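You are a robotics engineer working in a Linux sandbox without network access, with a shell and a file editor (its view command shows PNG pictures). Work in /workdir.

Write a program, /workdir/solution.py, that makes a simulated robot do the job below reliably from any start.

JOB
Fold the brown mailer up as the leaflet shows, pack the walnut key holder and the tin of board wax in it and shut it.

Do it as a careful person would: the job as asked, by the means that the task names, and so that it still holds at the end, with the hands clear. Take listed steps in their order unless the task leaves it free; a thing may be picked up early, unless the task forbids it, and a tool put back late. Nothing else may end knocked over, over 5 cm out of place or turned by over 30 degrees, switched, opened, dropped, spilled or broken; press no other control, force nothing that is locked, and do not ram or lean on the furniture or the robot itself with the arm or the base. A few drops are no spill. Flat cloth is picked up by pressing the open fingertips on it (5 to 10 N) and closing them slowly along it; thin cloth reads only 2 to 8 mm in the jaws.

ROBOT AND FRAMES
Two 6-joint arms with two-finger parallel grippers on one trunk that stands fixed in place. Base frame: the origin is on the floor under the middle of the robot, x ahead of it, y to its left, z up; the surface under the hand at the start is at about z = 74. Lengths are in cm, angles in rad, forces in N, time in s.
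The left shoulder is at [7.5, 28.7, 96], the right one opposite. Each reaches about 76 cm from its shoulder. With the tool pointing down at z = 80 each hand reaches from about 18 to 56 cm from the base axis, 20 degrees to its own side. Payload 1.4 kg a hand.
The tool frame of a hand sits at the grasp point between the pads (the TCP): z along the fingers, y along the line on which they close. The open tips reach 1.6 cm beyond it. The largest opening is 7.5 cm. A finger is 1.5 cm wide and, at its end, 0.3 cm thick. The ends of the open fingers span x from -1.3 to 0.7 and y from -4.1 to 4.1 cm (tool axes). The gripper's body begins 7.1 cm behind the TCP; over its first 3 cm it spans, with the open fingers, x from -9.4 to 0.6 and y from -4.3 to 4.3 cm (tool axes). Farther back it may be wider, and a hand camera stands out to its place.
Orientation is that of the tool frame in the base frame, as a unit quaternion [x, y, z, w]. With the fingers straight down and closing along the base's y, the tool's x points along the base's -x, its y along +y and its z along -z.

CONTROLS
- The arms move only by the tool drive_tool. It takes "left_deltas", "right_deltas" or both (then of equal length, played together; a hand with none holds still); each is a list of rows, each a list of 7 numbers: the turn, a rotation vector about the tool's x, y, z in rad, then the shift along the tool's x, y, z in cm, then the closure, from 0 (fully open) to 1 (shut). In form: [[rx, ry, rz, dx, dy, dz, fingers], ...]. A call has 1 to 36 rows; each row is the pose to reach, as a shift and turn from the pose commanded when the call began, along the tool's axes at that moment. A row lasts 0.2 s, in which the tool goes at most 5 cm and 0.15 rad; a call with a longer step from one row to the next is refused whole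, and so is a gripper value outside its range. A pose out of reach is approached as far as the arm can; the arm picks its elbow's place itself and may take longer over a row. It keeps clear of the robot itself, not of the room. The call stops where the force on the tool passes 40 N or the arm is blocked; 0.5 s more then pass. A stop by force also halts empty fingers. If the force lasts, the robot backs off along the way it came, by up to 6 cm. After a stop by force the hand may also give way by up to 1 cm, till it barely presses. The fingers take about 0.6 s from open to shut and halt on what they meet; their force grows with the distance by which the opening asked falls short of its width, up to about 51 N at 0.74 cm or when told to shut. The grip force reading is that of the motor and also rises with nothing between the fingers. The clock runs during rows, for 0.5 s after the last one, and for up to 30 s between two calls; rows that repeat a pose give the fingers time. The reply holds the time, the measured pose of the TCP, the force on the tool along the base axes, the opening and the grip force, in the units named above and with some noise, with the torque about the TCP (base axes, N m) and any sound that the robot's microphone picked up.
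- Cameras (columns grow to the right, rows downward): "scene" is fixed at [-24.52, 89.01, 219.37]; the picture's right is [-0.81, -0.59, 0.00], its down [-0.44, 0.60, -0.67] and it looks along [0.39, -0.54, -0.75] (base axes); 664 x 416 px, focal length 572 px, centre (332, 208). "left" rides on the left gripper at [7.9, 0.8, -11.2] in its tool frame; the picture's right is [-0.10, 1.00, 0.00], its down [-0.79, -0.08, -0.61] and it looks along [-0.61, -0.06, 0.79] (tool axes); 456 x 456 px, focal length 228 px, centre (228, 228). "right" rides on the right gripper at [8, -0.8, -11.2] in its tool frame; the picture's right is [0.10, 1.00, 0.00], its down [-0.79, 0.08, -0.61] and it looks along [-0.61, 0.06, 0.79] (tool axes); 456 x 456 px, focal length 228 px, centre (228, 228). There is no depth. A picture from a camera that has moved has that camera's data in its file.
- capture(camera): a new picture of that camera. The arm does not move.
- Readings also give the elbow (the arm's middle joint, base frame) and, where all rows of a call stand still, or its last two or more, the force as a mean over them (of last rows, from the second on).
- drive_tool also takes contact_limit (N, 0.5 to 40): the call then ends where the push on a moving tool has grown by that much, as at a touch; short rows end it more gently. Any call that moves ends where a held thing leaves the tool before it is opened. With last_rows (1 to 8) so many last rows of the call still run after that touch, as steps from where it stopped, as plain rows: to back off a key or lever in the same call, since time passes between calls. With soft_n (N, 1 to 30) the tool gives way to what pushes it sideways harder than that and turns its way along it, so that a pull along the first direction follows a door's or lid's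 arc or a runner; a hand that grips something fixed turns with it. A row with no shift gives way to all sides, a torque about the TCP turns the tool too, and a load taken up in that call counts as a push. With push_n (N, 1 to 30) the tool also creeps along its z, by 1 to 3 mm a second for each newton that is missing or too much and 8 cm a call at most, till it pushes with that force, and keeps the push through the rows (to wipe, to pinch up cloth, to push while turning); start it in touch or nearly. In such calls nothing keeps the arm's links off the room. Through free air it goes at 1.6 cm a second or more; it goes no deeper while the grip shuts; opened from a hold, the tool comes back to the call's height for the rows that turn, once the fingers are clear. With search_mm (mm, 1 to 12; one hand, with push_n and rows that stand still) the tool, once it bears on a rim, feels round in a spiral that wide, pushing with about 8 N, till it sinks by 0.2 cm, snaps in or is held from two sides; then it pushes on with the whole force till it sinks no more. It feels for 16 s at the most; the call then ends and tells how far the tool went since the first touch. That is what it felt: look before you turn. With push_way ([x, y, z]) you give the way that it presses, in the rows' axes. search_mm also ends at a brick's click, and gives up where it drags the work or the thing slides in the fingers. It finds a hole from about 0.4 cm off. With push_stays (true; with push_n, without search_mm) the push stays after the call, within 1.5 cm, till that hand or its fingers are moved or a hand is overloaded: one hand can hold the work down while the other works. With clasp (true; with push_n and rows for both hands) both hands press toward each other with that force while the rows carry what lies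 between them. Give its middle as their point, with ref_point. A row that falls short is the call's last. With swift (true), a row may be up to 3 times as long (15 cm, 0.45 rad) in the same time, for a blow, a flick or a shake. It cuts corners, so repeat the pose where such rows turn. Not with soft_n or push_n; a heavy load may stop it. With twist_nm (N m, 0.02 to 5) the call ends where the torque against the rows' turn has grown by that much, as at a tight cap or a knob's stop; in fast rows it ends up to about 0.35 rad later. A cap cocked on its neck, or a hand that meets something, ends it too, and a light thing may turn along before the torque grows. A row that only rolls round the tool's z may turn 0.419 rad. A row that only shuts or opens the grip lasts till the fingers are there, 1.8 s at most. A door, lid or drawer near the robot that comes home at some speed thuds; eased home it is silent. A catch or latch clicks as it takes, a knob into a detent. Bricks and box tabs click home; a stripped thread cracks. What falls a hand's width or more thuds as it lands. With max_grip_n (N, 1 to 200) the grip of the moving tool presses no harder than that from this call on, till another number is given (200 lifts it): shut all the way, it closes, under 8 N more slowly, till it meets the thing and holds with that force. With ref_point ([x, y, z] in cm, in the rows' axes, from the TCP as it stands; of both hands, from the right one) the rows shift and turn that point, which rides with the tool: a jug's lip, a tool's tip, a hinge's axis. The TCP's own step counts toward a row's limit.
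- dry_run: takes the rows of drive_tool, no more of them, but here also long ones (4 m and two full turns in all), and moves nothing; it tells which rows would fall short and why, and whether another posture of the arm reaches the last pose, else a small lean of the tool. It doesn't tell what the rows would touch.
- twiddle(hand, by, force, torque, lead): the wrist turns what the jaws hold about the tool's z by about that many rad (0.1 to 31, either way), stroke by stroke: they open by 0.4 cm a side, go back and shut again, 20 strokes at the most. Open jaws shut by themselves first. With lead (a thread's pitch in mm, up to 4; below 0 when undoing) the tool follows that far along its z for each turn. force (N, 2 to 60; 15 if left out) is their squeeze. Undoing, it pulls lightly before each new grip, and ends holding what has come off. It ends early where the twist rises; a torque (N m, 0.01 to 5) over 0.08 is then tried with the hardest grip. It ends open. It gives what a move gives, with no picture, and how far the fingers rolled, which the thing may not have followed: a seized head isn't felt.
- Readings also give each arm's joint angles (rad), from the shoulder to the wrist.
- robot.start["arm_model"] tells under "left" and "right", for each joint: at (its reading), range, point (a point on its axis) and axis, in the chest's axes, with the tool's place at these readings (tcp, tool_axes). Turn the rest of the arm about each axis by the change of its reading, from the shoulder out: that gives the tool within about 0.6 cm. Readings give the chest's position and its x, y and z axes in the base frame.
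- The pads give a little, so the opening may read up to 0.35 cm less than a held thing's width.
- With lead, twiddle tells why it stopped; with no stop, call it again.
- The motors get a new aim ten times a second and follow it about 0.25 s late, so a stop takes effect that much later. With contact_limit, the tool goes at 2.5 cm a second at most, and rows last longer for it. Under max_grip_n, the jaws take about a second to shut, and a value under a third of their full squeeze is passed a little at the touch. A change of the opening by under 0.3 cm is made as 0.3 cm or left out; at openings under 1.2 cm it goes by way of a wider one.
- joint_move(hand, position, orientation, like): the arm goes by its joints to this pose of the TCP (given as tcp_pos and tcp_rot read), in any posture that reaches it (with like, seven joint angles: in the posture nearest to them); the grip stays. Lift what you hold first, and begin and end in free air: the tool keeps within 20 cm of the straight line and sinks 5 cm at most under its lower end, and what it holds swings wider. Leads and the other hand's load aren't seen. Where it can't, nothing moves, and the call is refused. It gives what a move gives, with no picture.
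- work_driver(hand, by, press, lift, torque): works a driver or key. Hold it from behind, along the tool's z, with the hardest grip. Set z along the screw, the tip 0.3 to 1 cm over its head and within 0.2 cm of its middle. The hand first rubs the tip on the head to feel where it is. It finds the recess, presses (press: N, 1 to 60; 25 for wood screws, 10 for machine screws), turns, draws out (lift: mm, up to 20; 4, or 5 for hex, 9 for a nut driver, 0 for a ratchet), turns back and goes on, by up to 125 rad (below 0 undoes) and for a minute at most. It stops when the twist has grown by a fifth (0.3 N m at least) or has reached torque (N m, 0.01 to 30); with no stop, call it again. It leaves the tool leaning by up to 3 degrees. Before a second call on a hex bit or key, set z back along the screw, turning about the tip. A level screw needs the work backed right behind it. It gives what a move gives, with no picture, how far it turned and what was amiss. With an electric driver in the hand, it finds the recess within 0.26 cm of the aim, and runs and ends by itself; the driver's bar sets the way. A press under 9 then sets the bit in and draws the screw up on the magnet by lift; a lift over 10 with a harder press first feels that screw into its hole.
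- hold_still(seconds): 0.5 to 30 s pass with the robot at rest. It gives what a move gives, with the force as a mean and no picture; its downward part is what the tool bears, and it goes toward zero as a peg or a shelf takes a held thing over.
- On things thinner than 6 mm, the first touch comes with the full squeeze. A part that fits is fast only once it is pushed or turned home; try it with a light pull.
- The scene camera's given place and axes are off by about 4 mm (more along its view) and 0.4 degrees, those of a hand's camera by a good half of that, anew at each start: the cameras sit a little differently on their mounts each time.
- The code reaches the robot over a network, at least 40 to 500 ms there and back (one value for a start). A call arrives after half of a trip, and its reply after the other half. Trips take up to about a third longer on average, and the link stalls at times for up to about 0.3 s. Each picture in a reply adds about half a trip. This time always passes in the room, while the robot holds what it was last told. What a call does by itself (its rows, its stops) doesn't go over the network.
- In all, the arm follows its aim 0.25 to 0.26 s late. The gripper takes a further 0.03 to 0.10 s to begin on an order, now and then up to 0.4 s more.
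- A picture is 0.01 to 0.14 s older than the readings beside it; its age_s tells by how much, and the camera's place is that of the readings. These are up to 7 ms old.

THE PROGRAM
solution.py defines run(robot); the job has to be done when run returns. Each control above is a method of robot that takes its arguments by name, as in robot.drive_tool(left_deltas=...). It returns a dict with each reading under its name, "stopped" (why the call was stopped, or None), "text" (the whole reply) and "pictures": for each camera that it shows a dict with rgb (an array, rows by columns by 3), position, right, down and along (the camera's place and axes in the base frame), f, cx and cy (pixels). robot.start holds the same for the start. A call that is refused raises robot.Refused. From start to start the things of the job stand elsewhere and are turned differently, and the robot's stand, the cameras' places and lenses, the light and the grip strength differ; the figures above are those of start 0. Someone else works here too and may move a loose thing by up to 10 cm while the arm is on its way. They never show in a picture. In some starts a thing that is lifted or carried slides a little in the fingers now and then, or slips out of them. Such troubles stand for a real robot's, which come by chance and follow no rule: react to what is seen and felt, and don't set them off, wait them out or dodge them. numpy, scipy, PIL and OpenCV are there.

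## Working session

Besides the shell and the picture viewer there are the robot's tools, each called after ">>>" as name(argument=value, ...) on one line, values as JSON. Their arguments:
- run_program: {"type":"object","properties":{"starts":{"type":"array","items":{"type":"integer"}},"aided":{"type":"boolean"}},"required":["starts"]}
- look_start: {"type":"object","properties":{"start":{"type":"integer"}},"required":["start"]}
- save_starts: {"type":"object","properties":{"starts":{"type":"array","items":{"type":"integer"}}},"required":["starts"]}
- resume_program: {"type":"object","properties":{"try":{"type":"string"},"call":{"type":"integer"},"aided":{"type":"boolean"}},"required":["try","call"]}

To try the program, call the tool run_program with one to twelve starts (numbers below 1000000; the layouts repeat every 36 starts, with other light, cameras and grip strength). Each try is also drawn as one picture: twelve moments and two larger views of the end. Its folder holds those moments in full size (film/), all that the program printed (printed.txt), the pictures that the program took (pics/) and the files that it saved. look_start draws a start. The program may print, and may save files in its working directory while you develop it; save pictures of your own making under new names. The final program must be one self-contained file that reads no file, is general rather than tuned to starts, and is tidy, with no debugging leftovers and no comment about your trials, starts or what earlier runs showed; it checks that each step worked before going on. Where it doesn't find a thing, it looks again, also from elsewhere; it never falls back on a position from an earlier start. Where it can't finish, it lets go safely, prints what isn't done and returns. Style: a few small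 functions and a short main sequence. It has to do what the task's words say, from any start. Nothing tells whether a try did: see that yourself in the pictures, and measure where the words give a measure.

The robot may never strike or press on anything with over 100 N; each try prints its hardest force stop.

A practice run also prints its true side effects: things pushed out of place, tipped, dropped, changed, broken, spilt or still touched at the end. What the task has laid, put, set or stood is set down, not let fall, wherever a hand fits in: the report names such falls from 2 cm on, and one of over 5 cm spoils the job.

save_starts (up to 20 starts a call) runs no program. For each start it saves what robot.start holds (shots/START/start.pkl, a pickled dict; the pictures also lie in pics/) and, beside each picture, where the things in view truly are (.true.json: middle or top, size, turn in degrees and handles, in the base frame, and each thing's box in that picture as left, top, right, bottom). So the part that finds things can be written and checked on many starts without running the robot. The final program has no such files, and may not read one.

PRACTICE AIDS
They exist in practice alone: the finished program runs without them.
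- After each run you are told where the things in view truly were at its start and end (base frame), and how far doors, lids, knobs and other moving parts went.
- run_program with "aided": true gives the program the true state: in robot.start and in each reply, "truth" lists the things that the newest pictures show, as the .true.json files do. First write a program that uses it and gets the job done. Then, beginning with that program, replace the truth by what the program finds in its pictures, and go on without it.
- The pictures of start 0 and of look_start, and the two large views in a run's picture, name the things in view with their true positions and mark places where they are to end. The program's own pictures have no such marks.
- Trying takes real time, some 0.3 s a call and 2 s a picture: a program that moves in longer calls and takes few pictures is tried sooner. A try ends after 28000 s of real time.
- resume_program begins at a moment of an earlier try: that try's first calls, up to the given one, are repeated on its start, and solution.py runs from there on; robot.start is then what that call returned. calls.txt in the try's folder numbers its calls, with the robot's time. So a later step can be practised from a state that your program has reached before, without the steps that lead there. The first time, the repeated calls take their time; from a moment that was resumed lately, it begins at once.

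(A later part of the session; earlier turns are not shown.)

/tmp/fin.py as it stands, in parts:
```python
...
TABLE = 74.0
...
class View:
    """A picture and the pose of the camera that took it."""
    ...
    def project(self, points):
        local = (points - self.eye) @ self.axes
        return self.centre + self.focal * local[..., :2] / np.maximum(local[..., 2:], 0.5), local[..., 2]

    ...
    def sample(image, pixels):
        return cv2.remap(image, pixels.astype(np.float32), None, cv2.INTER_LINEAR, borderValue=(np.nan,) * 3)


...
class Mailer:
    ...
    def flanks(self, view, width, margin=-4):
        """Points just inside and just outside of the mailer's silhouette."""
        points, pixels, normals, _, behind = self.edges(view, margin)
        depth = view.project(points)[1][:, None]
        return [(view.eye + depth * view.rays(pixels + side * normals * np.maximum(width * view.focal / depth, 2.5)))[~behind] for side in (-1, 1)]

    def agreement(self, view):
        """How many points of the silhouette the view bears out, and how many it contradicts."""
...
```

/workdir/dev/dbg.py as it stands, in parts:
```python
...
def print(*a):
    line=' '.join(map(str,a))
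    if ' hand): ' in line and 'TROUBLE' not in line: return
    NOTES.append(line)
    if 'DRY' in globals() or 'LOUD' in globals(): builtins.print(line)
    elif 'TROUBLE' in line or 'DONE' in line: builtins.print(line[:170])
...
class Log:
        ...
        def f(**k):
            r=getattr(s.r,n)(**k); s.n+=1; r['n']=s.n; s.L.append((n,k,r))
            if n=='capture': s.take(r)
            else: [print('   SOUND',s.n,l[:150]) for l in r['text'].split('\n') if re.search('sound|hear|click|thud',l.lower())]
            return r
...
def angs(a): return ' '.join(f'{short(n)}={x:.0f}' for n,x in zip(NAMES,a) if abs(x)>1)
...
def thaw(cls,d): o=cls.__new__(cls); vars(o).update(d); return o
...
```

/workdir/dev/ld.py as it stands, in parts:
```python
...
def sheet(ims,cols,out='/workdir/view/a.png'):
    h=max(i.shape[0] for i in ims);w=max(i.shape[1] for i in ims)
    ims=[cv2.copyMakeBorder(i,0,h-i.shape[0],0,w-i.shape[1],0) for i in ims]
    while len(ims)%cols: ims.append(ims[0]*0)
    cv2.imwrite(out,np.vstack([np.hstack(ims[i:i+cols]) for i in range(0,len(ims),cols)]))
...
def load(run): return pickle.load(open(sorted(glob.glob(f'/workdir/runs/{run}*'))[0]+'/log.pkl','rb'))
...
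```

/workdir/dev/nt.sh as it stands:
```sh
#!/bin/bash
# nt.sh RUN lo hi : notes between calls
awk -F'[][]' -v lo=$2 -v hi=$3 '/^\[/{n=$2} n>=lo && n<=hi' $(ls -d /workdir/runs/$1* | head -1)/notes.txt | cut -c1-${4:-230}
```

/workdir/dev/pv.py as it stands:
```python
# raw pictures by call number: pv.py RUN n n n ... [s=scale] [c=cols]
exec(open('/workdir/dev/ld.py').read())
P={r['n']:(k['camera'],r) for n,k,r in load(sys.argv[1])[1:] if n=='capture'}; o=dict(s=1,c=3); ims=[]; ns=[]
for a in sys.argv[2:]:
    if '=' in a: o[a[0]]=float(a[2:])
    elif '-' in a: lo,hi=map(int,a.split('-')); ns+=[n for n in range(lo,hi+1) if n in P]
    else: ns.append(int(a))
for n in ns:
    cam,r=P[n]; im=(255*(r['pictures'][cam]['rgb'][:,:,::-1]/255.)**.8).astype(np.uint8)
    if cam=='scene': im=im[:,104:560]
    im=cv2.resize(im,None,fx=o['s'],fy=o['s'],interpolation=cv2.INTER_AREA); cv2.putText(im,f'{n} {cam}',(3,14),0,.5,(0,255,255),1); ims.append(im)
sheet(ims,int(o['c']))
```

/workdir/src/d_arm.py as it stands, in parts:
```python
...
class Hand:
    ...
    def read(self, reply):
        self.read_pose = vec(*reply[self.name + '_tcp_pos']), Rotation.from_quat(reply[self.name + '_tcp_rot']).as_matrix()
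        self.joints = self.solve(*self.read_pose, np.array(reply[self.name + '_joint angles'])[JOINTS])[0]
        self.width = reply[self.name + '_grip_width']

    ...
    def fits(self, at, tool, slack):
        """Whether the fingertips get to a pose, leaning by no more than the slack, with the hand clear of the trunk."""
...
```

>>> run_program(starts=[2,0,3,4,7,8], aided=true)

```text
start 2: the program ran to its end; ended at 1068 s after 476 calls; force stops 0; side effects: none; picture: runs/108_start2/film.png
truly, at the start (base frame, cm): brown mailer middle [41.0, 0.6, 74.1], turned -40.0 degrees; walnut key holder middle [28.5, 39.8, 74.9], turned -21.0 degrees; brown mailer inside top [41.2, 0.9, 74.3], turned -40.0 degrees; tin of board wax middle [39.4, -27.8, 74.9], turned -61.0 degrees; brown mailer front wall middle [35.2, -6.3, 74.1], turned to 0.0 degrees (shut 90.0, open 0.0); brown mailer left wall top middle [28.3, 11.2, 74.1], turned to 0.0 degrees (shut 90.0, open 0.0); brown mailer left outer wall middle [31.0, 9.0, 74.1], turned to -0.0 degrees (shut 90.0, open 0.0); brown mailer left inner wall middle [25.7, 13.4, 74.1], turned to 0.0 degrees (shut 90.0, open 0.0); brown mailer left back ear middle [37.4, 15.3, 74.1], turned to 0.0 degrees (shut 90.0, open 0.0); brown mailer left front ear middle [26.0, 1.6, 74.1], turned to -0.0 degrees (shut 90.0, open 0.0); brown mailer right front ear middle [44.6, -14.0, 74.1], turned to -0.0 degrees (shut 90.0, open 0.0); brown mailer left lid wing middle [44.1, 21.5, 74.1], turned to 0.0 degrees (shut 90.0, open 0.0); brown mailer back wall middle [46.8, 7.6, 74.1], turned to -0.0 degrees (shut 90.0, open 0.0); brown mailer right outer wall middle [51.0, -7.7, 74.1], turned to -0.0 degrees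 (shut 90.0, open 0.0); brown mailer right wall top middle [53.6, -9.9, 74.1], turned to 0.0 degrees (shut 90.0, open 0.0); brown mailer lid middle [52.5, 14.4, 74.1], turned to -0.0 degrees (shut 90.0, open 0.0)
truly, at the end (base frame, cm): brown mailer middle [39.5, 9.1, 74.1], turned -102.0 degrees; brown mailer right wall top middle [37.5, -0.2, 80.4], turned to 92.7 degrees (shut 90.0, open 0.0); brown mailer left wall top middle [41.5, 18.4, 80.4], turned to 92.4 degrees (shut 90.0, open 0.0); brown mailer right outer wall middle [37.5, -0.5, 77.3], turned to 89.6 degrees (shut 90.0, open 0.0); brown mailer right lid wing middle [37.8, 1.1, 77.9], turned to 101.6 degrees (shut 90.0, open 0.0); brown mailer right inner wall middle [37.6, 0.2, 77.3], turned to 86.6 degrees (shut 90.0, open 0.0); brown mailer left outer wall middle [41.5, 18.8, 77.3], turned to 89.6 degrees (shut 90.0, open 0.0); brown mailer left lid wing middle [41.3, 17.2, 77.9], turned to 101.7 degrees (shut 90.0, open 0.0); brown mailer left inner wall middle [41.4, 18.1, 77.3], turned to 86.9 degrees (shut 90.0, open 0.0); brown mailer lid middle [39.5, 9.1, 80.2], turned to 91.1 degrees (shut 90.0, open 0.0); brown mailer front wall middle [33.7, 10.4, 77.3], turned to 89.2 degrees (shut 90.0, open 0.0); brown mailer back wall middle [45.2, 7.9, 77.3], turned to 91.2 degrees (shut 90.0, open 0.0); mailer leaflet middle [71.6, -22.9, 87.3], turned -98.0 degrees
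truly, parts that move: brown mailer front wall turns from 90 (shut) to 0 (open) degrees: 0 at the start, 0 to 157.4 on the way, 89.2 at the end; brown mailer left wall top turns from 90 (shut) to 0 (open) degrees: 0 at the start, 0 to 97.8 on the way, 92.4 at the end; brown mailer left outer wall turns from 90 (shut) to 0 (open) degrees: -0 at the start, -0 to 90.3 on the way, 89.6 at the end; brown mailer left inner wall turns from 90 (shut) to 0 (open) degrees: 0 at the start, 0 to 109.6 on the way, 86.9 at the end; brown mailer left back ear turns from 90 (shut) to 0 (open) degrees: 0 at the start, -24.3 to 160.9 on the way, 89.5 at the end; brown mailer left front ear turns from 90 (shut) to 0 (open) degrees: -0 at the start, -64.9 to 152.2 on the way, 89.5 at the end; brown mailer right front ear turns from 90 (shut) to 0 (open) degrees: -0 at the start, -64.9 to 163.6 on the way, 89.5 at the end; brown mailer left lid wing turns from 90 (shut) to 0 (open) degrees: 0 at the start, -11.2 to 172 on the way, 101.7 at the end
[249] TROUBLE left hand out of reach, approached as far as the arm can: row 12 (row 12: the arm would meet the robot's body; short by 1.0 cm and 0.035 rad) ['fold_side:13
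DONE

start 0: the program ran to its end; ended at 1010 s after 550 calls; force stops 0; side effects: none; picture: runs/108_start0/film.png
truly, at the start (base frame, cm): brown mailer middle [41.3, -3.6, 74.1], turned -121.0 degrees; walnut key holder middle [45.3, 35.1, 74.9], turned 28.0 degrees; brown mailer inside top [41.6, -3.8, 74.3], turned -121.0 degrees; tin of board wax middle [49.0, -35.3, 74.9], turned 97.0 degrees; brown mailer front wall middle [33.5, 1.0, 74.1], turned to 0.0 degrees (shut 90.0, open 0.0); brown mailer left front ear middle [39.8, 11.4, 74.1], turned to -0.0 degrees (shut 90.0, open 0.0); brown mailer right front ear middle [27.4, -9.5, 74.1], turned to -0.0 degrees (shut 90.0, open 0.0); brown mailer left outer wall middle [47.9, 7.6, 74.1], turned to -0.0 degrees (shut 90.0, open 0.0); brown mailer left wall top middle [49.7, 10.6, 74.1], turned to 0.0 degrees (shut 90.0, open 0.0); brown mailer right outer wall middle [34.7, -14.8, 74.1], turned to -0.0 degrees (shut 90.0, open 0.0); brown mailer left inner wall middle [51.4, 13.5, 74.1], turned to 0.0 degrees (shut 90.0, open 0.0); brown mailer right wall top middle [32.9, -17.8, 74.1], turned to 0.0 degrees (shut 90.0, open 0.0); brown mailer back wall middle [49.1, -8.2, 74.1], turned to -0.0 degrees (shut 90.0, open 0.0); brown mailer right inner wall middle [31.1, -20.7, 74.1], turned to 0.0 degrees (shut 90.0, open 0.0); brown mailer left back ear middle [55.1, 2.3, 74.1], turned to 0.0 degrees (shut 90.0, open 0.0); brown mailer right back ear middle [42.8, -18.6, 74.1], turned to 0.0 degrees (shut 90.0, open 0.0)
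truly, at the end (base frame, cm): brown mailer right wall top middle [37.4, -1.1, 80.4], turned to 93.0 degrees (shut 90.0, open 0.0); brown mailer left wall top middle [42.4, 17.3, 80.4], turned to 92.1 degrees (shut 90.0, open 0.0); brown mailer right outer wall middle [37.3, -1.4, 77.3], turned to 89.6 degrees (shut 90.0, open 0.0); brown mailer right lid wing middle [37.7, -0.1, 77.9], turned to 94.9 degrees (shut 90.0, open 0.0); brown mailer right inner wall middle [37.5, -0.7, 77.3], turned to 86.3 degrees (shut 90.0, open 0.0); brown mailer left lid wing middle [42.1, 16.3, 77.9], turned to 95.8 degrees (shut 90.0, open 0.0); brown mailer left outer wall middle [42.4, 17.6, 77.3], turned to 89.6 degrees (shut 90.0, open 0.0); brown mailer left inner wall middle [42.3, 17.0, 77.3], turned to 87.3 degrees (shut 90.0, open 0.0); brown mailer lid middle [39.9, 8.1, 80.2], turned to 91.2 degrees (shut 90.0, open 0.0); brown mailer front wall middle [34.1, 9.7, 77.3], turned to 89.3 degrees (shut 90.0, open 0.0); brown mailer back wall middle [45.5, 6.6, 77.3], turned to 91.1 degrees (shut 90.0, open 0.0)
truly, parts that move: brown mailer front wall turns from 90 (shut) to 0 (open) degrees: 0 at the start, 0 to 161.4 on the way, 89.3 at the end; brown mailer left front ear turns from 90 (shut) to 0 (open) degrees: -0 at the start, -78.9 to 155.7 on the way, 89.5 at the end; brown mailer right front ear turns from 90 (shut) to 0 (open) degrees: -0 at the start, -78.9 to 159 on the way, 89.5 at the end; brown mailer left outer wall turns from 90 (shut) to 0 (open) degrees: -0 at the start, -0 to 90.4 on the way, 89.6 at the end; brown mailer left wall top turns from 90 (shut) to 0 (open) degrees: 0 at the start, 0 to 98.1 on the way, 92.1 at the end; brown mailer right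 outer wall turns from 90 (shut) to 0 (open) degrees: -0 at the start, -0 to 90 on the way, 89.6 at the end; brown mailer left inner wall turns from 90 (shut) to 0 (open) degrees: 0 at the start, 0 to 111.5 on the way, 87.3 at the end; brown mailer right wall top turns from 90 (shut) to 0 (open) degrees: 0 at the start, 0 to 98.2 on the way, 93 at the end
[259] TROUBLE the side wall has sprung back ['fold_side:1369', 'squeeze_side:1328']
DONE

start 3: the program ran to its end; ended at 925 s after 530 calls; force stops 0; side effects: none; picture: runs/108_start3/film.png
truly, at the start (base frame, cm): brown mailer middle [42.6, 10.3, 74.1], turned -34.0 degrees; walnut key holder middle [40.0, 39.8, 74.9], turned 6.0 degrees; brown mailer inside top [42.8, 10.6, 74.3], turned -34.0 degrees; tin of board wax middle [54.6, -17.8, 74.9], turned -110.0 degrees; brown mailer left lid wing middle [43.4, 31.4, 74.1], turned to 0.0 degrees (shut 90.0, open 0.0); brown mailer left back ear middle [37.4, 24.4, 74.1], turned to 0.0 degrees (shut 90.0, open 0.0); brown mailer left inner wall middle [26.0, 21.3, 74.1], turned to 0.0 degrees (shut 90.0, open 0.0); mailer leaflet middle [77.0, -32.0, 87.3], turned -104.0 degrees
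truly, at the end (base frame, cm): brown mailer right wall top middle [35.2, -0.4, 80.4], turned to 93.8 degrees (shut 90.0, open 0.0); brown mailer left wall top middle [39.9, 18.1, 80.4], turned to 91.2 degrees (shut 90.0, open 0.0); brown mailer right outer wall middle [35.1, -0.7, 77.3], turned to 89.6 degrees (shut 90.0, open 0.0); brown mailer right lid wing middle [35.5, 0.6, 77.9], turned to 95.2 degrees (shut 90.0, open 0.0); brown mailer right inner wall middle [35.3, 0.0, 77.3], turned to 85.5 degrees (shut 90.0, open 0.0); brown mailer left lid wing middle [39.7, 17.1, 77.9], turned to 94.4 degrees (shut 90.0, open 0.0); brown mailer left outer wall middle [40.0, 18.4, 77.3], turned to 89.6 degrees (shut 90.0, open 0.0); brown mailer left inner wall middle [39.8, 17.7, 77.3], turned to 88.1 degrees (shut 90.0, open 0.0); brown mailer lid middle [37.6, 8.9, 80.2], turned to 91.4 degrees (shut 90.0, open 0.0); brown mailer front wall middle [31.8, 10.3, 77.3], turned to 89.5 degrees (shut 90.0, open 0.0); brown mailer back wall middle [43.2, 7.4, 77.3], turned to 90.9 degrees (shut 90.0, open 0.0)
truly, parts that move: brown mailer left lid wing turns from 90 (shut) to 0 (open) degrees: 0 at the start, -12.1 to 172 on the way, 94.4 at the end; brown mailer left back ear turns from 90 (shut) to 0 (open) degrees: 0 at the start, -24.7 to 164.5 on the way, 89.5 at the end; brown mailer left inner wall turns from 90 (shut) to 0 (open) degrees: 0 at the start, 0 to 110.7 on the way, 88.1 at the end; brown mailer left wall top turns from 90 (shut) to 0 (open) degrees: 0 at the start, 0 to 97.8 on the way, 91.2 at the end; brown mailer left outer wall turns from 90 (shut) to 0 (open) degrees: -0 at the start, -0 to 90.4 on the way, 89.6 at the end; brown mailer left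 front ear turns from 90 (shut) to 0 (open) degrees: -0 at the start, -74.4 to 154.4 on the way, 89.5 at the end; brown mailer back wall turns from 90 (shut) to 0 (open) degrees: -0 at the start, -0.3 to 147.9 on the way, 90.9 at the end; brown mailer lid turns from 90 (shut) to 0 (open) degrees: -0 at the start, -7.8 to 91.4 on the way, 91.4 at the end
[419] TROUBLE the mailer has moved ['fold_wing:1501', 'bring:1213', 'hold_front:1200', 'take:901', 'shut:880', '_loglook:1799', 'look:821']
DONE

start 4: the program ran to its end; ended at 1114 s after 538 calls; force stops 0; side effects: none; picture: runs/108_start4/film.png
truly, at the start (base frame, cm): brown mailer middle [39.7, 12.4, 74.1], turned -84.0 degrees; walnut key holder middle [53.1, 37.9, 74.9], turned -33.0 degrees; brown mailer inside top [40.1, 12.4, 74.3], turned -84.0 degrees; tin of board wax middle [27.1, -22.9, 74.9], turned -139.0 degrees; brown mailer right front ear middle [32.2, -0.6, 74.1], turned to -0.0 degrees (shut 90.0, open 0.0); brown mailer right wall top middle [41.5, -4.0, 74.1], turned to 0.0 degrees (shut 90.0, open 0.0); brown mailer right outer wall middle [41.1, -0.5, 74.1], turned to -0.0 degrees (shut 90.0, open 0.0); brown mailer right inner wall middle [41.9, -7.4, 74.1], turned to 0.0 degrees (shut 90.0, open 0.0); brown mailer front wall middle [30.7, 11.4, 74.1], turned to 0.0 degrees (shut 90.0, open 0.0); brown mailer right back ear middle [49.9, 1.3, 74.1], turned to 0.0 degrees (shut 90.0, open 0.0); brown mailer left inner wall middle [37.4, 32.2, 74.1], turned to 0.0 degrees (shut 90.0, open 0.0); brown mailer left front ear middle [29.5, 23.4, 74.1], turned to -0.0 degrees (shut 90.0, open 0.0); brown mailer back wall middle [48.7, 13.4, 74.1], turned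 to -0.0 degrees (shut 90.0, open 0.0); brown mailer left wall top middle [37.8, 28.8, 74.1], turned to 0.0 degrees (shut 90.0, open 0.0); brown mailer left outer wall middle [38.2, 25.3, 74.1], turned to -0.0 degrees (shut 90.0, open 0.0); brown mailer right lid wing middle [58.8, 3.4, 74.1], turned to 0.0 degrees (shut 90.0, open 0.0)
truly, at the end (base frame, cm): brown mailer middle [39.8, 8.9, 74.1], turned -103.0 degrees; brown mailer right wall top middle [37.8, -0.4, 80.4], turned to 93.0 degrees (shut 90.0, open 0.0); brown mailer left wall top middle [41.9, 18.2, 80.4], turned to 91.3 degrees (shut 90.0, open 0.0); brown mailer right outer wall middle [37.7, -0.8, 77.3], turned to 89.6 degrees (shut 90.0, open 0.0); brown mailer right lid wing middle [38.1, 0.6, 77.9], turned to 95.8 degrees (shut 90.0, open 0.0); brown mailer right inner wall middle [37.9, -0.1, 77.3], turned to 86.4 degrees (shut 90.0, open 0.0); brown mailer left outer wall middle [42.0, 18.5, 77.3], turned to 89.6 degrees (shut 90.0, open 0.0); brown mailer left lid wing middle [41.8, 17.1, 77.9], turned to 95.2 degrees (shut 90.0, open 0.0); brown mailer left inner wall middle [41.8, 17.8, 77.3], turned to 88.1 degrees (shut 90.0, open 0.0); brown mailer lid middle [39.9, 8.8, 80.2], turned to 91.4 degrees (shut 90.0, open 0.0); brown mailer front wall middle [34.1, 10.1, 77.3], turned to 89.4 degrees (shut 90.0, open 0.0); brown mailer back wall middle [45.6, 7.6, 77.3], turned to 90.9 degrees (shut 90.0, open 0.0); mailer leaflet middle [64.3, -38.4, 87.3], turned -84.0 degrees
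truly, parts that move: brown mailer right front ear turns from 90 (shut) to 0 (open) degrees: -0 at the start, -78.9 to 158.5 on the way, 89.5 at the end; brown mailer right wall top turns from 90 (shut) to 0 (open) degrees: 0 at the start, 0 to 98.3 on the way, 93 at the end; brown mailer right outer wall turns from 90 (shut) to 0 (open) degrees: -0 at the start, -0 to 90.3 on the way, 89.6 at the end; brown mailer right inner wall turns from 90 (shut) to 0 (open) degrees: 0 at the start, 0 to 111.3 on the way, 86.4 at the end; brown mailer front wall turns from 90 (shut) to 0 (open) degrees: 0 at the start, 0 to 161.9 on the way, 89.4 at the end; brown mailer right back ear turns from 90 (shut) to 0 (open) degrees: 0 at the start, -11 to 172 on the way, 89.5 at the end; brown mailer left inner wall turns from 90 (shut) to 0 (open) degrees: 0 at the start, 0 to 110.2 on the way, 88.1 at the end; brown mailer left front ear turns from 90 (shut) to 0 (open) degrees: -0 at the start, -78.9 to 157 on the way, 89.5 at the end
[276] TROUBLE left hand out of reach, approached as far as the arm can: row 15 (row 15: the arm would meet the robot's body; short by 0.4 cm and 0.017 rad) ['fold_side:13
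[326] TROUBLE the tabs do not click home ['fold_side:1374', 'seat_side:1341']
DONE

start 7: the program ran to its end; ended at 464 s after 274 calls; force stops 1, the hardest at 40 N; side effects: none; picture: runs/108_start7/film.png
truly, at the start (base frame, cm): brown mailer middle [41.4, -1.8, 74.1], turned -100.0 degrees; walnut key holder middle [31.0, 38.3, 74.9], turned -26.0 degrees; brown mailer inside top [41.8, -1.8, 74.3], turned -100.0 degrees; tin of board wax middle [41.7, -32.4, 74.9], turned 149.0 degrees; brown mailer left inner wall middle [44.9, 17.8, 74.1], turned to 0.0 degrees (shut 90.0, open 0.0); brown mailer left wall top middle [44.3, 14.5, 74.1], turned to 0.0 degrees (shut 90.0, open 0.0); brown mailer left front ear middle [34.7, 11.7, 74.1], turned to -0.0 degrees (shut 90.0, open 0.0); brown mailer left outer wall middle [43.6, 11.0, 74.1], turned to -0.0 degrees (shut 90.0, open 0.0); brown mailer right front ear middle [30.5, -12.1, 74.1], turned to -0.0 degrees (shut 90.0, open 0.0); brown mailer right outer wall middle [39.1, -14.6, 74.1], turned to -0.0 degrees (shut 90.0, open 0.0); brown mailer right wall top middle [38.5, -18.0, 74.1], turned to 0.0 degrees (shut 90.0, open 0.0); brown mailer right inner wall middle [37.9, -21.4, 74.1], turned to 0.0 degrees (shut 90.0, open 0.0); brown mailer left back ear middle [52.3, 8.6, 74.1], turned to 0.0 degrees (shut 90.0, open 0.0); brown mailer front wall middle [32.5, -0.2, 74.1], turned to 0.0 degrees (shut 90.0, open 0.0); brown mailer right back ear middle [48.0, -15.3, 74.1], turned to 0.0 degrees (shut 90.0, open 0.0); brown mailer back wall middle [50.3, -3.4, 74.1], turned to -0.0 degrees (shut 90.0, open 0.0)
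truly, at the end (base frame, cm): brown mailer middle [43.2, 8.5, 74.2], turned -48.0 degrees; walnut key holder middle [29.3, 47.1, 74.9], turned 0.0 degrees; brown mailer inside top [43.5, 8.7, 74.3], turned -48.0 degrees; tin of board wax middle [41.7, -32.4, 74.9], turned 149.0 degrees; brown mailer right front ear middle [45.4, -5.8, 76.4], turned to -1.2 degrees (shut 90.0, open 0.0); brown mailer front wall middle [37.3, 3.2, 76.5], turned to 49.9 degrees (shut 90.0, open 0.0); brown mailer left back ear middle [41.8, 23.4, 74.2], turned to 1.3 degrees (shut 90.0, open 0.0); brown mailer left inner wall middle [29.9, 23.3, 74.2], turned to 0.1 degrees (shut 90.0, open 0.0); brown mailer left wall top middle [32.2, 20.8, 74.2], turned to 0.3 degrees (shut 90.0, open 0.0); brown mailer left outer wall middle [34.5, 18.2, 74.2], turned to 0.0 degrees (shut 90.0, open 0.0); brown mailer left lid wing middle [49.3, 28.7, 74.2], turned to 1.3 degrees (shut 90.0, open 0.0); brown mailer right outer wall middle [51.8, -1.3, 74.2], turned to 0.3 degrees (shut 90.0, open 0.0); brown mailer left front ear middle [29.2, 12.3, 76.4], turned to -1.2 degrees (shut 90.0, open 0.0); brown mailer right wall top middle [54.2, -3.9, 74.2], turned to 0.0 degrees (shut 90.0, open 0.0); brown mailer right inner wall middle [56.4, -6.4, 74.2], turned to 0.0 degrees (shut 90.0, open 0.0); brown mailer back wall middle [50.0, 14.5, 74.2], turned to -0.3 degrees (shut 90.0, open 0.0)
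truly, parts that move: brown mailer left inner wall turns from 90 (shut) to 0 (open) degrees: 0 at the start, -0.1 to 0.2 on the way, 0.1 at the end; brown mailer left wall top turns from 90 (shut) to 0 (open) degrees: 0 at the start, -0.1 to 0.4 on the way, 0.3 at the end; brown mailer left front ear turns from 90 (shut) to 0 (open) degrees: -0 at the start, -10.3 to 1 on the way, -1.2 at the end; brown mailer left outer wall turns from 90 (shut) to 0 (open) degrees: -0 at the start, -0 to 2.2 on the way, 0 at the end; brown mailer right front ear turns from 90 (shut) to 0 (open) degrees: -0 at the start, -10.3 to -0 on the way, -1.2 at the end; brown mailer right outer wall turns from 90 (shut) to 0 (open) degrees: -0 at the start, -0 to 0.8 on the way, 0.3 at the end; brown mailer right wall top turns from 90 (shut) to 0 (open) degrees: 0 at the start, 0 to 0 on the way, 0 at the end; brown mailer right inner wall turns from 90 (shut) to 0 (open) degrees: 0 at the start, 0 to 0 on the way, 0 at the end
[38] TROUBLE stopped in row 4 (right hand): the force on the tool passed its limit at 40 N (the readings are from after the stop); the commanded pose is now the me ['fold
[127] TROUBLE the mailer is not to be seen where it should be ['fold_back:1174', 'take_back_ear:1142', 'fork:894', '_loglook:1799', 'look:819', 'best_match:805']
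[182] TROUBLE the mailer is not to be seen where it should be ['fold_back:1174', 'take_back_ear:1142', 'fork:894', '_loglook:1799', 'look:819', 'best_match:805']
[204] TROUBLE the mailer is not to be seen where it should be ['fold_back:1174', 'take_back_ear:1142', 'fork:894', '_loglook:1799', 'look:819', 'best_match:805']
[265] TROUBLE the mailer is not to be seen where it should be ['fold_back:1174', 'take_back_ear:1142', 'fork:894', '_loglook:1799', 'look:819', 'best_match:805']
[271] TROUBLE fold front (left hand) fails ['work:1731']

start 8: the program ran to its end; ended at 851 s after 477 calls; force stops 0; side effects: none; picture: runs/108_start8/film.png
truly, at the start (base frame, cm): brown mailer middle [32.4, -5.2, 74.1], turned -80.0 degrees; walnut key holder middle [33.5, 43.6, 74.9], turned -9.0 degrees; brown mailer inside top [32.8, -5.1, 74.3], turned -80.0 degrees; tin of board wax middle [51.5, -41.3, 74.9], turned -35.0 degrees; brown mailer right outer wall middle [34.7, -18.0, 74.1], turned to -0.0 degrees (shut 90.0, open 0.0); brown mailer right wall top middle [35.3, -21.4, 74.1], turned to 0.0 degrees (shut 90.0, open 0.0); brown mailer right inner wall middle [35.9, -24.8, 74.1], turned to 0.0 degrees (shut 90.0, open 0.0); brown mailer right back ear middle [43.3, -15.5, 74.1], turned to 0.0 degrees (shut 90.0, open 0.0); brown mailer right front ear middle [25.7, -18.7, 74.1], turned to -0.0 degrees (shut 90.0, open 0.0); brown mailer back wall middle [41.3, -3.6, 74.1], turned to -0.0 degrees (shut 90.0, open 0.0); brown mailer front wall middle [23.5, -6.8, 74.1], turned to 0.0 degrees (shut 90.0, open 0.0); brown mailer right lid wing middle [52.1, -12.9, 74.1], turned to 0.0 degrees (shut 90.0, open 0.0); brown mailer lid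 middle [50.1, -2.0, 74.1], turned to -0.0 degrees (shut 90.0, open 0.0); brown mailer left outer wall middle [30.1, 7.6, 74.1], turned to -0.0 degrees (shut 90.0, open 0.0); brown mailer left back ear middle [39.1, 8.3, 74.1], turned to 0.0 degrees (shut 90.0, open 0.0); brown mailer left front ear middle [21.5, 5.2, 74.1], turned to -0.0 degrees (shut 90.0, open 0.0)
truly, at the end (base frame, cm): brown mailer right wall top middle [37.7, -0.3, 80.4], turned to 92.8 degrees (shut 90.0, open 0.0); brown mailer left wall top middle [42.2, 18.2, 80.4], turned to 91.9 degrees (shut 90.0, open 0.0); brown mailer right outer wall middle [37.6, -0.6, 77.3], turned to 89.6 degrees (shut 90.0, open 0.0); brown mailer right lid wing middle [38.0, 0.9, 77.9], turned to 101.5 degrees (shut 90.0, open 0.0); brown mailer right inner wall middle [37.8, 0.0, 77.3], turned to 86.6 degrees (shut 90.0, open 0.0); brown mailer left outer wall middle [42.2, 18.5, 77.3], turned to 89.6 degrees (shut 90.0, open 0.0); brown mailer left lid wing middle [41.9, 16.9, 77.9], turned to 101.4 degrees (shut 90.0, open 0.0); brown mailer left inner wall middle [42.1, 17.8, 77.3], turned to 87.4 degrees (shut 90.0, open 0.0); brown mailer lid middle [40.0, 8.9, 80.2], turned to 91.4 degrees (shut 90.0, open 0.0); brown mailer front wall middle [34.1, 10.3, 77.3], turned to 89.3 degrees (shut 90.0, open 0.0); brown mailer back wall middle [45.6, 7.5, 77.3], turned to 90.9 degrees (shut 90.0, open 0.0)
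truly, parts that move: brown mailer right outer wall turns from 90 (shut) to 0 (open) degrees: -0 at the start, -0 to 90.4 on the way, 89.6 at the end; brown mailer right wall top turns from 90 (shut) to 0 (open) degrees: 0 at the start, 0 to 98.4 on the way, 92.8 at the end; brown mailer right inner wall turns from 90 (shut) to 0 (open) degrees: 0 at the start, 0 to 106.3 on the way, 86.6 at the end; brown mailer right back ear turns from 90 (shut) to 0 (open) degrees: 0 at the start, -10.9 to 162.1 on the way, 89.5 at the end; brown mailer right front ear turns from 90 (shut) to 0 (open) degrees: -0 at the start, -76.4 to 156.2 on the way, 89.5 at the end; brown mailer back wall turns from 90 (shut) to 0 (open) degrees: -0 at the start, -0.3 to 148.1 on the way, 90.9 at the end; brown mailer front wall turns from 90 (shut) to 0 (open) degrees: 0 at the start, 0 to 160.8 on the way, 89.3 at the end; brown mailer right lid wing turns from 90 (shut) to 0 (open) degrees: 0 at the start, 0 to 172 on the way, 101.5 at the end
DONE
```

```bash
cd /workdir; dev/nt.sh 108_start7 25 135 200; echo; grep -h TROUBLE runs/108_start{2,4}/notes.txt | sed 's/left hand out of reach, approached as far as the arm can//' | cut -c1-220; python3 dev/pv.py 108_start7 122-127 s=0.8 c=3
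```

```text
[35] == park_l: [40.3 -2.1  0.2] -101 t0 true [41.4 -1.8  0.1] -100 t0 q[683  12] 
[38] TROUBLE stopped in row 4 (right hand): the force on the tool passed its limit at 40 N (the readings are from after the stop); the commanded pose is now the me ['fold_front:1106', 'slide_blank:101
[45] == fold_front_l: [40.9 -0.1  0.1] -99 t0 true [42.   0.2  0.2] -98 t0 q[675   6] 
[51] slid: [44.   8.2  0.2] -55 t0 true [45.   8.5  0.2] -55 t0 q[414  29] 
[65] pinch: [43.9  8.2  0.2] -55 t0 true [45.   8.5  0.2] -55 t0 q[427   2] 
[78] pinch: [43.8  8.1  0.1] -55 t0 true [44.9  8.4  0.2] -55 t0 q[424   2] 
[87] under: [43.7  8.4  0.1] -55 t1 true [44.9  8.4  0.1] -55 t0 q[317  79]  | tip [-2.8 -9.6  1.3] F [ 2.  2. -4.] w 4.0
[91] raised: [44.3  8.9  0. ] -58 t1 true [45.5  8.8  0.1] -58 t0 q[348 153] front=58/57 | tip [-3.1 -6.4  4.4] F [ 0.  5. -1.] w 4.05
[104] bent: [45.6  8.7  0.2] -56 t1 true [46.7  8.9  0.2] -56 t0 q[310  52] front=138/141 Rfe=0/-8 Lfe=2/-8 | tip [-3.1 -2.5  2.7] F [ 0.  1. -4.] w 0.26
[113] == fold_front_l: [43.2  6.1  0.1] -55 t0 true [44.3  6.3  0.2] -55 t0 q[620  16] front=69/75
[123] lifted: [42.6  9.9  4.4] -48 t10 true [43.6  9.9  4.3] -48 t10 q[236  39] front=31/34 | tip [ 3.2 -9.1  1.9] F [ 1. -3.  3.] w 0.24
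[127] TROUBLE the mailer is not to be seen where it should be ['fold_back:1174', 'take_back_ear:1142', 'fork:894', '_loglook:1799', 'look:819', 'best_match:805']
[133] == fold_back_l: [42.1  8.8  0.1] -49 t0 true [43.3  9.1  0.2] -48 t0 q[637  11] front=51/52

[249] TROUBLE : row 12 (row 12: the arm would meet the robot's body; short by 1.0 cm and 0.035 rad) ['fold_side:1374', 'seat_side:1336', 'move:658']
[276] TROUBLE : row 15 (row 15: the arm would meet the robot's body; short by 0.4 cm and 0.017 rad) ['fold_side:1374', 'seat_side:1336', 'move:658']
[326] TROUBLE the tabs do not click home ['fold_side:1374', 'seat_side:1341']
```

View /workdir/view/a.png

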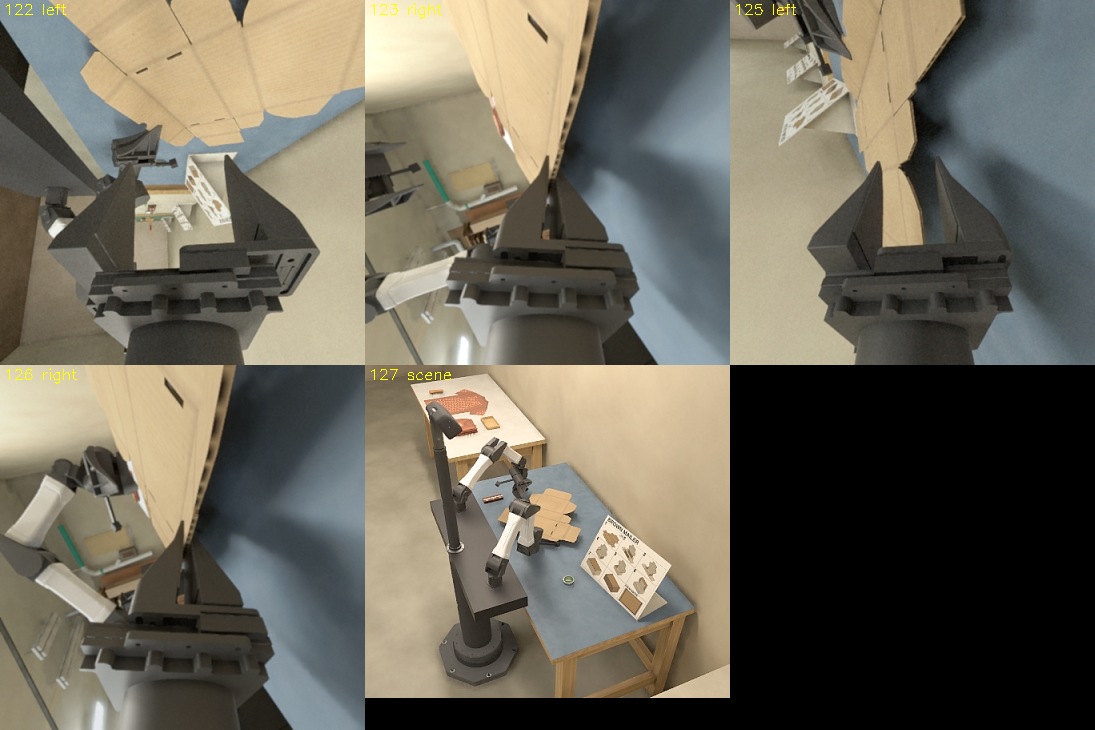

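```bash
cd /workdir && cat dev/fv.py | cut -c1-300; sed -n 1,204p src/c_vision.py
```

```text
# overlays of logged fits: fv.py RUN lo hi [scale cols]  (call numbers)
exec(open('/workdir/dev/ld.py').read())
d=sorted(glob.glob(f'/workdir/runs/{sys.argv[1]}*'))[0]; lo,hi=map(int,sys.argv[2:4]); sc=float(sys.argv[4]) if sys.argv[4:] else .75
P={r['n']:r for n,k,r in load(sys.argv[1])[1:] if n=='capture'}; ims=[]
for f in pickle.load(open(d+'/fits.pkl','rb')):
    if lo<=f['n']<=hi:
        for n,cam,eye,ax in f['views']:
            v=View(P[n]['pictures'][cam]); v.eye,v.axes=eye,ax; v.rgb=255*(P[n]['pictures'][cam]['rgb']/255.)**.8
            im=draw(thaw(Mailer,f['after']),v,max(sc,1)) if 'raw' not in sys.argv else cv2.resize(v.rgb[:,:,::-1].astype(np.uint8),None,fx=max(sc,1),fy=max(sc,1),interpolation=cv2.INTER_CUBIC)
            if sc<1: im=cv2.resize(im,None,fx=sc,fy=sc,interpolation=cv2.INTER_AREA)
            cv2.putText(im,f'{n} {cam}',(3,14),0,.5,(0,255,255),1); ims.append(im)
print(len(ims)); sheet(ims[:16],int(sys.argv[5]) if sys.argv[5:] else 4)
class View:
    """A picture and the pose of the camera that took it."""

    def __init__(self, picture):
        self.rgb = cv2.GaussianBlur(picture['rgb'].astype(np.float32), (0, 0), 0.7)
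        self.eye, self.axes = camera_pose(picture)
        self.focal, self.centre = picture['f'], vec(picture['cx'], picture['cy']) - 0.5
        red, green, blue = np.moveaxis(self.rgb, 2, 0)
        chroma = (red - blue) / (red + blue + 8)
        tan = (chroma > 0.16) & (green > 0.7 * red)
        card = np.median(chroma[tan]) if tan.sum() > 500 else 0.28
        table = np.median(chroma[chroma < -0.06]) if (chroma < -0.06).sum() > 500 else card - 0.5
        self.tan = (chroma - table) / (card - table)
        self.light = np.log(red + green + blue + 12)

    def project(self, points):
        local = (points - self.eye) @ self.axes
        return self.centre + self.focal * local[..., :2] / np.maximum(local[..., 2:], 0.5), local[..., 2]

    def rays(self, pixels):
        return np.concatenate([(pixels - self.centre) / self.focal, np.ones_like(pixels[..., :1])], -1) @ self.axes.T

    @staticmethod
    def sample(image, pixels):
        return cv2.remap(image, pixels.astype(np.float32), None, cv2.INTER_LINEAR, borderValue=(np.nan,) * 3)


def fingertip_pixel(view, guess):
    """The top of the dark finger near this pixel, or None where it doesn't stand out."""
    corner = np.int32(guess) - (12, 10)
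    patch = np.exp(cv2.resize(view.light[corner[1]:corner[1] + 28, corner[0]:corner[0] + 25], None, fx=4, fy=4, interpolation=cv2.INTER_CUBIC))
    finger, ground = np.percentile(patch[-24:], 20), np.median(patch[:40])
    rows, columns = np.nonzero(patch < (finger + ground) / 2)
    if ground > 1.4 * finger and rows.min() > 2:
        return corner + (vec(columns[rows < rows.min() + 12].mean(), rows.min()) - 1.5) / 4


def camera_pose(picture):
    return vec(*picture['position']), Rotation.from_matrix(np.column_stack([picture[k] for k in ('right', 'down', 'along')])).as_matrix()


def carriers():
    """For each panel, which creases carry it."""
    table = np.eye(len(NAMES), dtype=bool)
    for i, name in enumerate(NAMES[1:], 1):
        table[i] |= table[NAMES.index(PANELS[name][0])]
    return table[:, 1:]


CARRIERS = carriers()


class Mailer:
    """Where the mailer's floor is and how far each crease is bent."""

    def __init__(self, x, y, yaw):
        self.place, self.axes, self.angles = vec(x, y, TABLE + CARD / 2), turn(UP, yaw), np.zeros(len(NAMES))

    def at(self, *point):
        return self.place + self.axes @ vec(*point)

    def way(self, *direction):
        return self.axes @ vec(*direction)

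    def poses(self):
        turns, shifts = panel_poses(self.angles)
        return self.axes @ turns, self.place + shifts @ self.axes.T

    def __getitem__(self, name):
        return self.angles[NAMES.index(name)]

    @property
    def yaw(self):
        return np.degrees(np.arctan2(self.axes[1, 0], self.axes[0, 0]))

    def frame(self, name):
        """The turn and shift that bring a panel from its flat place to where it is."""
        return [part[NAMES.index(name)] for part in self.poses()]

    def on(self, name, *flat):
        spin, shift = self.frame(name)
        return spin @ vec(*flat) + shift

    def moved(self, shift=0.0, spin=np.eye(3), about=None):
        other, about = copy.copy(self), self.place if about is None else about
        other.place, other.axes = about + spin @ (self.place - about) + shift, spin @ self.axes
        return other

    def bent(self, name, angle):
        other = copy.copy(self)
        other.angles = np.where(np.arange(len(NAMES)) == NAMES.index(name), angle, self.angles)
        return other

    def hinge(self, name):
        """A point of a panel's crease, and the axis about which it folds."""
        _, point, way, _ = PANELS[name]
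        return self.on(name, *point, 0), self.frame(name)[0] @ np.cross(vec(*way, 0), UP)

    def hung(self, name, angle):
        """With a crease bent to this angle by a swing of the floor, not of the panel."""
        point, axis = self.hinge(name)
        return self.bent(name, angle).moved(spin=turn(axis, self[name] - angle), about=point)

    def laid(self, *pose):
        """Flat on the table, where it is or at this x, y and yaw."""
        other = Mailer(*(pose or (*self.place[:2], self.yaw)))
        other.angles = self.angles
        return other

    def shift(self, step):
        self.place, self.axes = self.place + step[:3], rot(step[3:6]) @ self.axes
        self.angles = self.angles + np.degrees(np.r_[0, step[6:]])

    def edges(self, view, margin=-4):
        """The outline points that the view should show: place, pixel, outward pixel normal, panel, card behind."""
        turns, shifts = poses = self.poses()
        frames = turns[EDGE_PANEL]
        points = np.einsum('nij,nj->ni', frames, EDGE_POINT) + shifts[EDGE_PANEL]
        outward, face = np.einsum('nij,nj->ni', frames, EDGE_NORMAL), frames[:, :, 2]
        sight = points - view.eye
        across = np.cross(sight, np.cross(face, outward))
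        across *= np.sign(np.sum(across * outward, 1))[:, None] / np.linalg.norm(across, axis=1)[:, None]
        rim = points + CARD / 2 * face * np.sign(np.sum(across * face, 1))[:, None]
        pixels, depth = view.project(rim)
        along = view.project(rim + 0.01 * np.cross(face, outward))[0] - pixels
        normals = along[:, ::-1] * (1, -1) / (np.linalg.norm(along, axis=1)[:, None] + 1e-12)
        normals *= np.sign(np.sum(normals * (view.project(rim + 0.01 * across)[0] - pixels), 1))[:, None]
        seen = (~EDGE_CREASE | (np.abs(self.angles[EDGE_PANEL]) > 40)) & (depth > 3) & (pixels > -margin).all(1) & (pixels < vec(*view.tan.shape[::-1]) - 1 + margin).all(1)
        keep = np.flatnonzero(seen)
        reach = first_hit(poses, view.eye, sight[keep] - 0.1 * outward[keep])[1]
        keep = keep[reach > 1 - 0.25 / depth[keep]]
        behind = first_hit(poses, view.eye, view.rays(pixels[keep] + 2 * normals[keep]))[0] >= 0
        return rim[keep], pixels[keep], normals[keep], EDGE_PANEL[keep], behind

    def support(self, view, span):
        """How well the view bears this outline out, to within the span in pixels."""
        _, pixels, normals, _, behind = self.edges(view)
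        if not len(pixels):
            return 0
        plain = np.abs(view.sample(view.tan, (pixels - 3 * normals)[None])[0] - 0.5) > 0.22
        return np.sum(edge_scores(view, pixels, normals, behind, span).max(1).clip(0, 1) * np.where(behind, 0.5, 1) - 0.2 * plain)

    def flanks(self, view, width, margin=-4):
        """Points just inside and just outside of the mailer's silhouette."""
        points, pixels, normals, _, behind = self.edges(view, margin)
        depth = view.project(points)[1][:, None]
        return [(view.eye + depth * view.rays(pixels + side * normals * np.maximum(width * view.focal / depth, 2.5)))[~behind] for side in (-1, 1)]

    def agreement(self, view):
        """How many points of the silhouette the view bears out, and how many it contradicts."""
        inner, outer = self.flanks(view, 0.25)
        if not len(inner):
            return vec(0, 0)
        inside, outside = (view.sample(view.tan, view.project(points)[0][None])[0] for points in (inner, outer))
        x, y, _ = (view.eye + (outer - view.eye) * (TABLE - view.eye[2]) / np.minimum(outer[:, 2:] - view.eye[2], -0.01)).T
        return vec(np.sum((inside > 0.7) & (outside < 0.33)), np.sum((inside < 0.33) | ((outside > 0.8) & (np.abs(x - 58) < 24) & (np.abs(y) < 52))))

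    def sought(self, views, reach, spin, step):
        """The mailer, shifted and turned on the table to where the views show its silhouette."""
        offsets = np.arange(-reach, reach + step, step)
        shifts = np.stack(np.meshgrid(offsets, offsets, 0), -1).reshape(-1, 1, 3)
        spins, flanks, scores = np.arange(-spin, spin + 1, 3 * step), [self.flanks(view, 0.8 * step, 400) for view in views], []
        for degrees in spins:
            scores.append(np.zeros(len(shifts)))
            for view, sides in zip(views, flanks):
                if len(sides[0]) > 3:
                    inside, outside = (view.sample(view.tan, view.project((points[::3] - self.place) @ turn(UP, -degrees) + self.place + shifts)[0]) for points in sides)
                    scores[-1] += np.sum((inside > 0.7) & (outside < 0.33), 1) - np.sum(inside < 0.33, 1)
        best = np.unravel_index(np.argmax(scores), np.shape(scores))
        return self.moved(shifts[best[1], 0], turn(UP, spins[best[0]]))

    def slopes(self, view, points, normals, panels):
        """How fast the points' pixels move along their normals with the mailer's state, and with the camera's pose."""
        turns, shifts = self.poses()
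        local = (points - view.eye) @ view.axes
        grad = np.column_stack([normals, -np.sum(normals * local[:, :2], 1) / local[:, 2]]) * view.focal / local[:, 2:] @ view.axes.T
        creases = list(PANELS.values())[1:]
        hinge = np.einsum('pij,pj->pi', turns[1:], [vec(*c[1], 0) for c in creases]) + shifts[1:]
        axis = np.einsum('pij,pj->pi', turns[1:], [np.cross(vec(*c[2], 0), UP) for c in creases])
        bend = np.einsum('npi,ni->np', np.cross(axis, points[:, None] - hinge), grad) * CARRIERS[panels]
        return np.hstack([grad, np.cross(points - self.place, grad), bend]), -np.hstack([grad, np.cross(points - view.eye, grad)])


def edge_scores(view, pixels, normals, behind, span):
    """How much each offset along the normals looks like the edge of a panel."""
    spots = pixels[:, None] + np.arange(-span - 3, span + 4)[:, None] * normals[:, None]
    tan, light = view.sample(view.tan, spots), view.sample(view.light, spots)
    inside, outside = tan[:, :-6], np.minimum(tan[:, 6:], tan[:, 5:-1])
    on_table = (tan[:, 2:-4] - tan[:, 4:-2]) * 2.5 * (inside > 0.7) * (outside < 0.33)
    on_card = np.abs(light[:, 2:-4] - light[:, 4:-2]) * 8 * (inside > 0.75) * (tan[:, 6:] > 0.75)
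    return np.nan_to_num(np.where(behind[:, None], on_card, on_table)).clip(0)


def best_offsets(scores, spread):
    span = scores.shape[1] // 2
    peak = np.zeros_like(scores)
    peak[:, 1:-1] = np.minimum(scores, 1)[:, 1:-1] * (scores[:, 1:-1] >= np.maximum(scores[:, :-2], scores[:, 2:]))
    best = (peak * np.exp(-0.5 * (np.arange(-span, span + 1) / spread[:, None]) ** 2)).argmax(1).clip(1, 2 * span - 1)
    rows = np.arange(len(best))
    low, mid, high = (scores[rows, best + k] for k in (-1, 0, 1))
    offset = best - span + 0.5 * (low - high) / np.minimum(low - 2 * mid + high, -1e-6)
    return offset, (peak[rows, best] > 0.3) & (np.abs(offset) < 2.5 * spread)
```

```bash
cd /workdir && ls dev; cat dev/ld.py | cut -c1-260; cat > dev/ag.py <<'E'
# ag.py RUN N : agreement points of the fits at call N (green agreed, red denied inside, magenta denied outside)
exec(open('/workdir/dev/ld.py').read())
d=sorted(glob.glob(f'/workdir/runs/{sys.argv[1]}*'))[0]; N=int(sys.argv[2]); k=int(sys.argv[3]) if sys.argv[3:] else 0
P={r['n']:r for n,kk,r in load(sys.argv[1])[1:] if n=='capture'}; ims=[]
F=[f for f in pickle.load(open(d+'/fits.pkl','rb')) if f['n']==N]; f=F[k]; m=thaw(Mailer,f['after']); print(len(F),m.place,m.yaw,angs(m.angles))
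for n,cam,eye,ax in f['views']:
    v=View(P[n]['pictures'][cam]); v.eye,v.axes=eye,ax; im=cv2.resize(P[n]['pictures'][cam]['rgb'][:,:,::-1],None,fx=1.3,fy=1.3); print(cam,m.agreement(v))
    inner,outer=m.flanks(v,.25); a,b=(v.sample(v.tan,v.project(p)[0][None])[0] for p in(inner,outer))
    x, y, _ = (v.eye + (outer - v.eye) * (TABLE - v.eye[2]) / np.minimum(outer[:, 2:] - v.eye[2], -0.01)).T
    for p,i,o,xx,yy in zip(v.project(inner)[0],a,b,x,y): cv2.circle(im,tuple(np.int32(p*1.3)),2,(0,200,0) if i>.7 and o<.33 else (0,0,255) if i<.33 else (255,0,255) if o>.8 and abs(xx-58)<24 and abs(yy)<52 else (255,255,255),-1)
    ims.append(im[:593,:593] if cam!='scene' else cv2.copyMakeBorder(im[:,135:728],0,52,0,0,0))
sheet(ims,3)
E
python3 dev/ag.py 108_start7 126
```

```text
all.sh
an1.py
an2.py
an3.py
bench.py
cfit.pkl
cfit.py
cfit2.py
cg.py
ckat.py
coll.npy
coll.py
d.sh
dbg.py
dry.py
env.py
envp.py
envs.py
envs2.py
ft.py
fv.py
geo.py
gr.py
grid.sh
griprect.py
hull.py
it1.py
it2.py
it3.py
items.py
kin.py
ld.py
leaf.py
lg.py
lib0.py
lib1.py
lock.py
m_013.pkl
m_025_start27.pkl
m_025_start4.pkl
mont.py
mp.py
nt.sh
opt.py
pr.sh
pv.py
rect.py
rep.py
rmap.py
roll.py
rp.py
rs.py
s1.py
s2.py
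s3.py
s4.py
s5.py
s6.py
s7.py
s8.py
s9.py
sl.py
st.py
stands.py
sub.py
summ.py
t1.pkl
t1.py
t10.py
t2.py
t3.py
t4.py
t5.py
t6.py
t7.py
t8.py
t9.py
tabs.py
top.py
top2.py
tr.py
trk.py
import glob,pickle,sys,time
for f in sorted(glob.glob('/workdir/src/[a-y]_*.py')): exec(compile(open(f).read(),f,'exec'))
np.set_printoptions(precision=2,suppress=True,linewidth=200)
def draw(m,view,sc=1):
    im=cv2.resize(view.rgb[:,:,::-1].clip(0,255).astype(np.uint8),None,fx=sc,fy=sc,interpolation=cv2.INTER_CUBIC)
    _,px,n,pan,beh=m.edges(view)
    for p,b in zip(px,beh): cv2.circle(im,tuple(np.int32((p+.5)*sc*16-8)),12,(0,255,0) if b else (0,0,255),-1,cv2.LINE_AA,4)
    return im
def sheet(ims,cols,out='/workdir/view/a.png'):
    h=max(i.shape[0] for i in ims);w=max(i.shape[1] for i in ims)
    ims=[cv2.copyMakeBorder(i,0,h-i.shape[0],0,w-i.shape[1],0) for i in ims]
    while len(ims)%cols: ims.append(ims[0]*0)
    cv2.imwrite(out,np.vstack([np.hstack(ims[i:i+cols]) for i in range(0,len(ims),cols)]))
exec(open('/workdir/dev/dbg.py').read())
del print
def load(run): return pickle.load(open(sorted(glob.glob(f'/workdir/runs/{run}*'))[0]+'/log.pkl','rb'))
class Replay:
    """feeds the logged readings and commands into a Cell; yields at captures"""
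    def __init__(s,L): s.L=L; s.start=L[0][2]; s.Refused=Exception; s.cur=None; s.T={t['name']:t for t in s.start.get('truth',[])}
    def capture(s,camera): return s.cur
    def walk(s,c):
        for i,(n,k,r) in enumerate(s.L[1:],1):
            if n=='drive_tool':
                for h,hd in c.hands.items():
                    if h+'_deltas' in k:
                        p,R=hd.sent; q=hd.sent_joints
                        for row in np.array(k[h+'_deltas']): P=(p+R@row[3:6],R@rot(row[:3])); q=hd.solve(*P,q)[0]
                        hd.sent=P; hd.sent_joints=q
                    hd.read(r)
            if n=='capture':
                s.cur=r
                for t in r.get('truth',[]): s.T[t['name']]=t
                yield i,k['camera']
1 [42.58  9.8  78.42] -48.43504638474319 front=31 back=1 Rbe=2 Ro=2 Rw=2 Lfe=2
left [25. 65.]
right [14. 10.]
```

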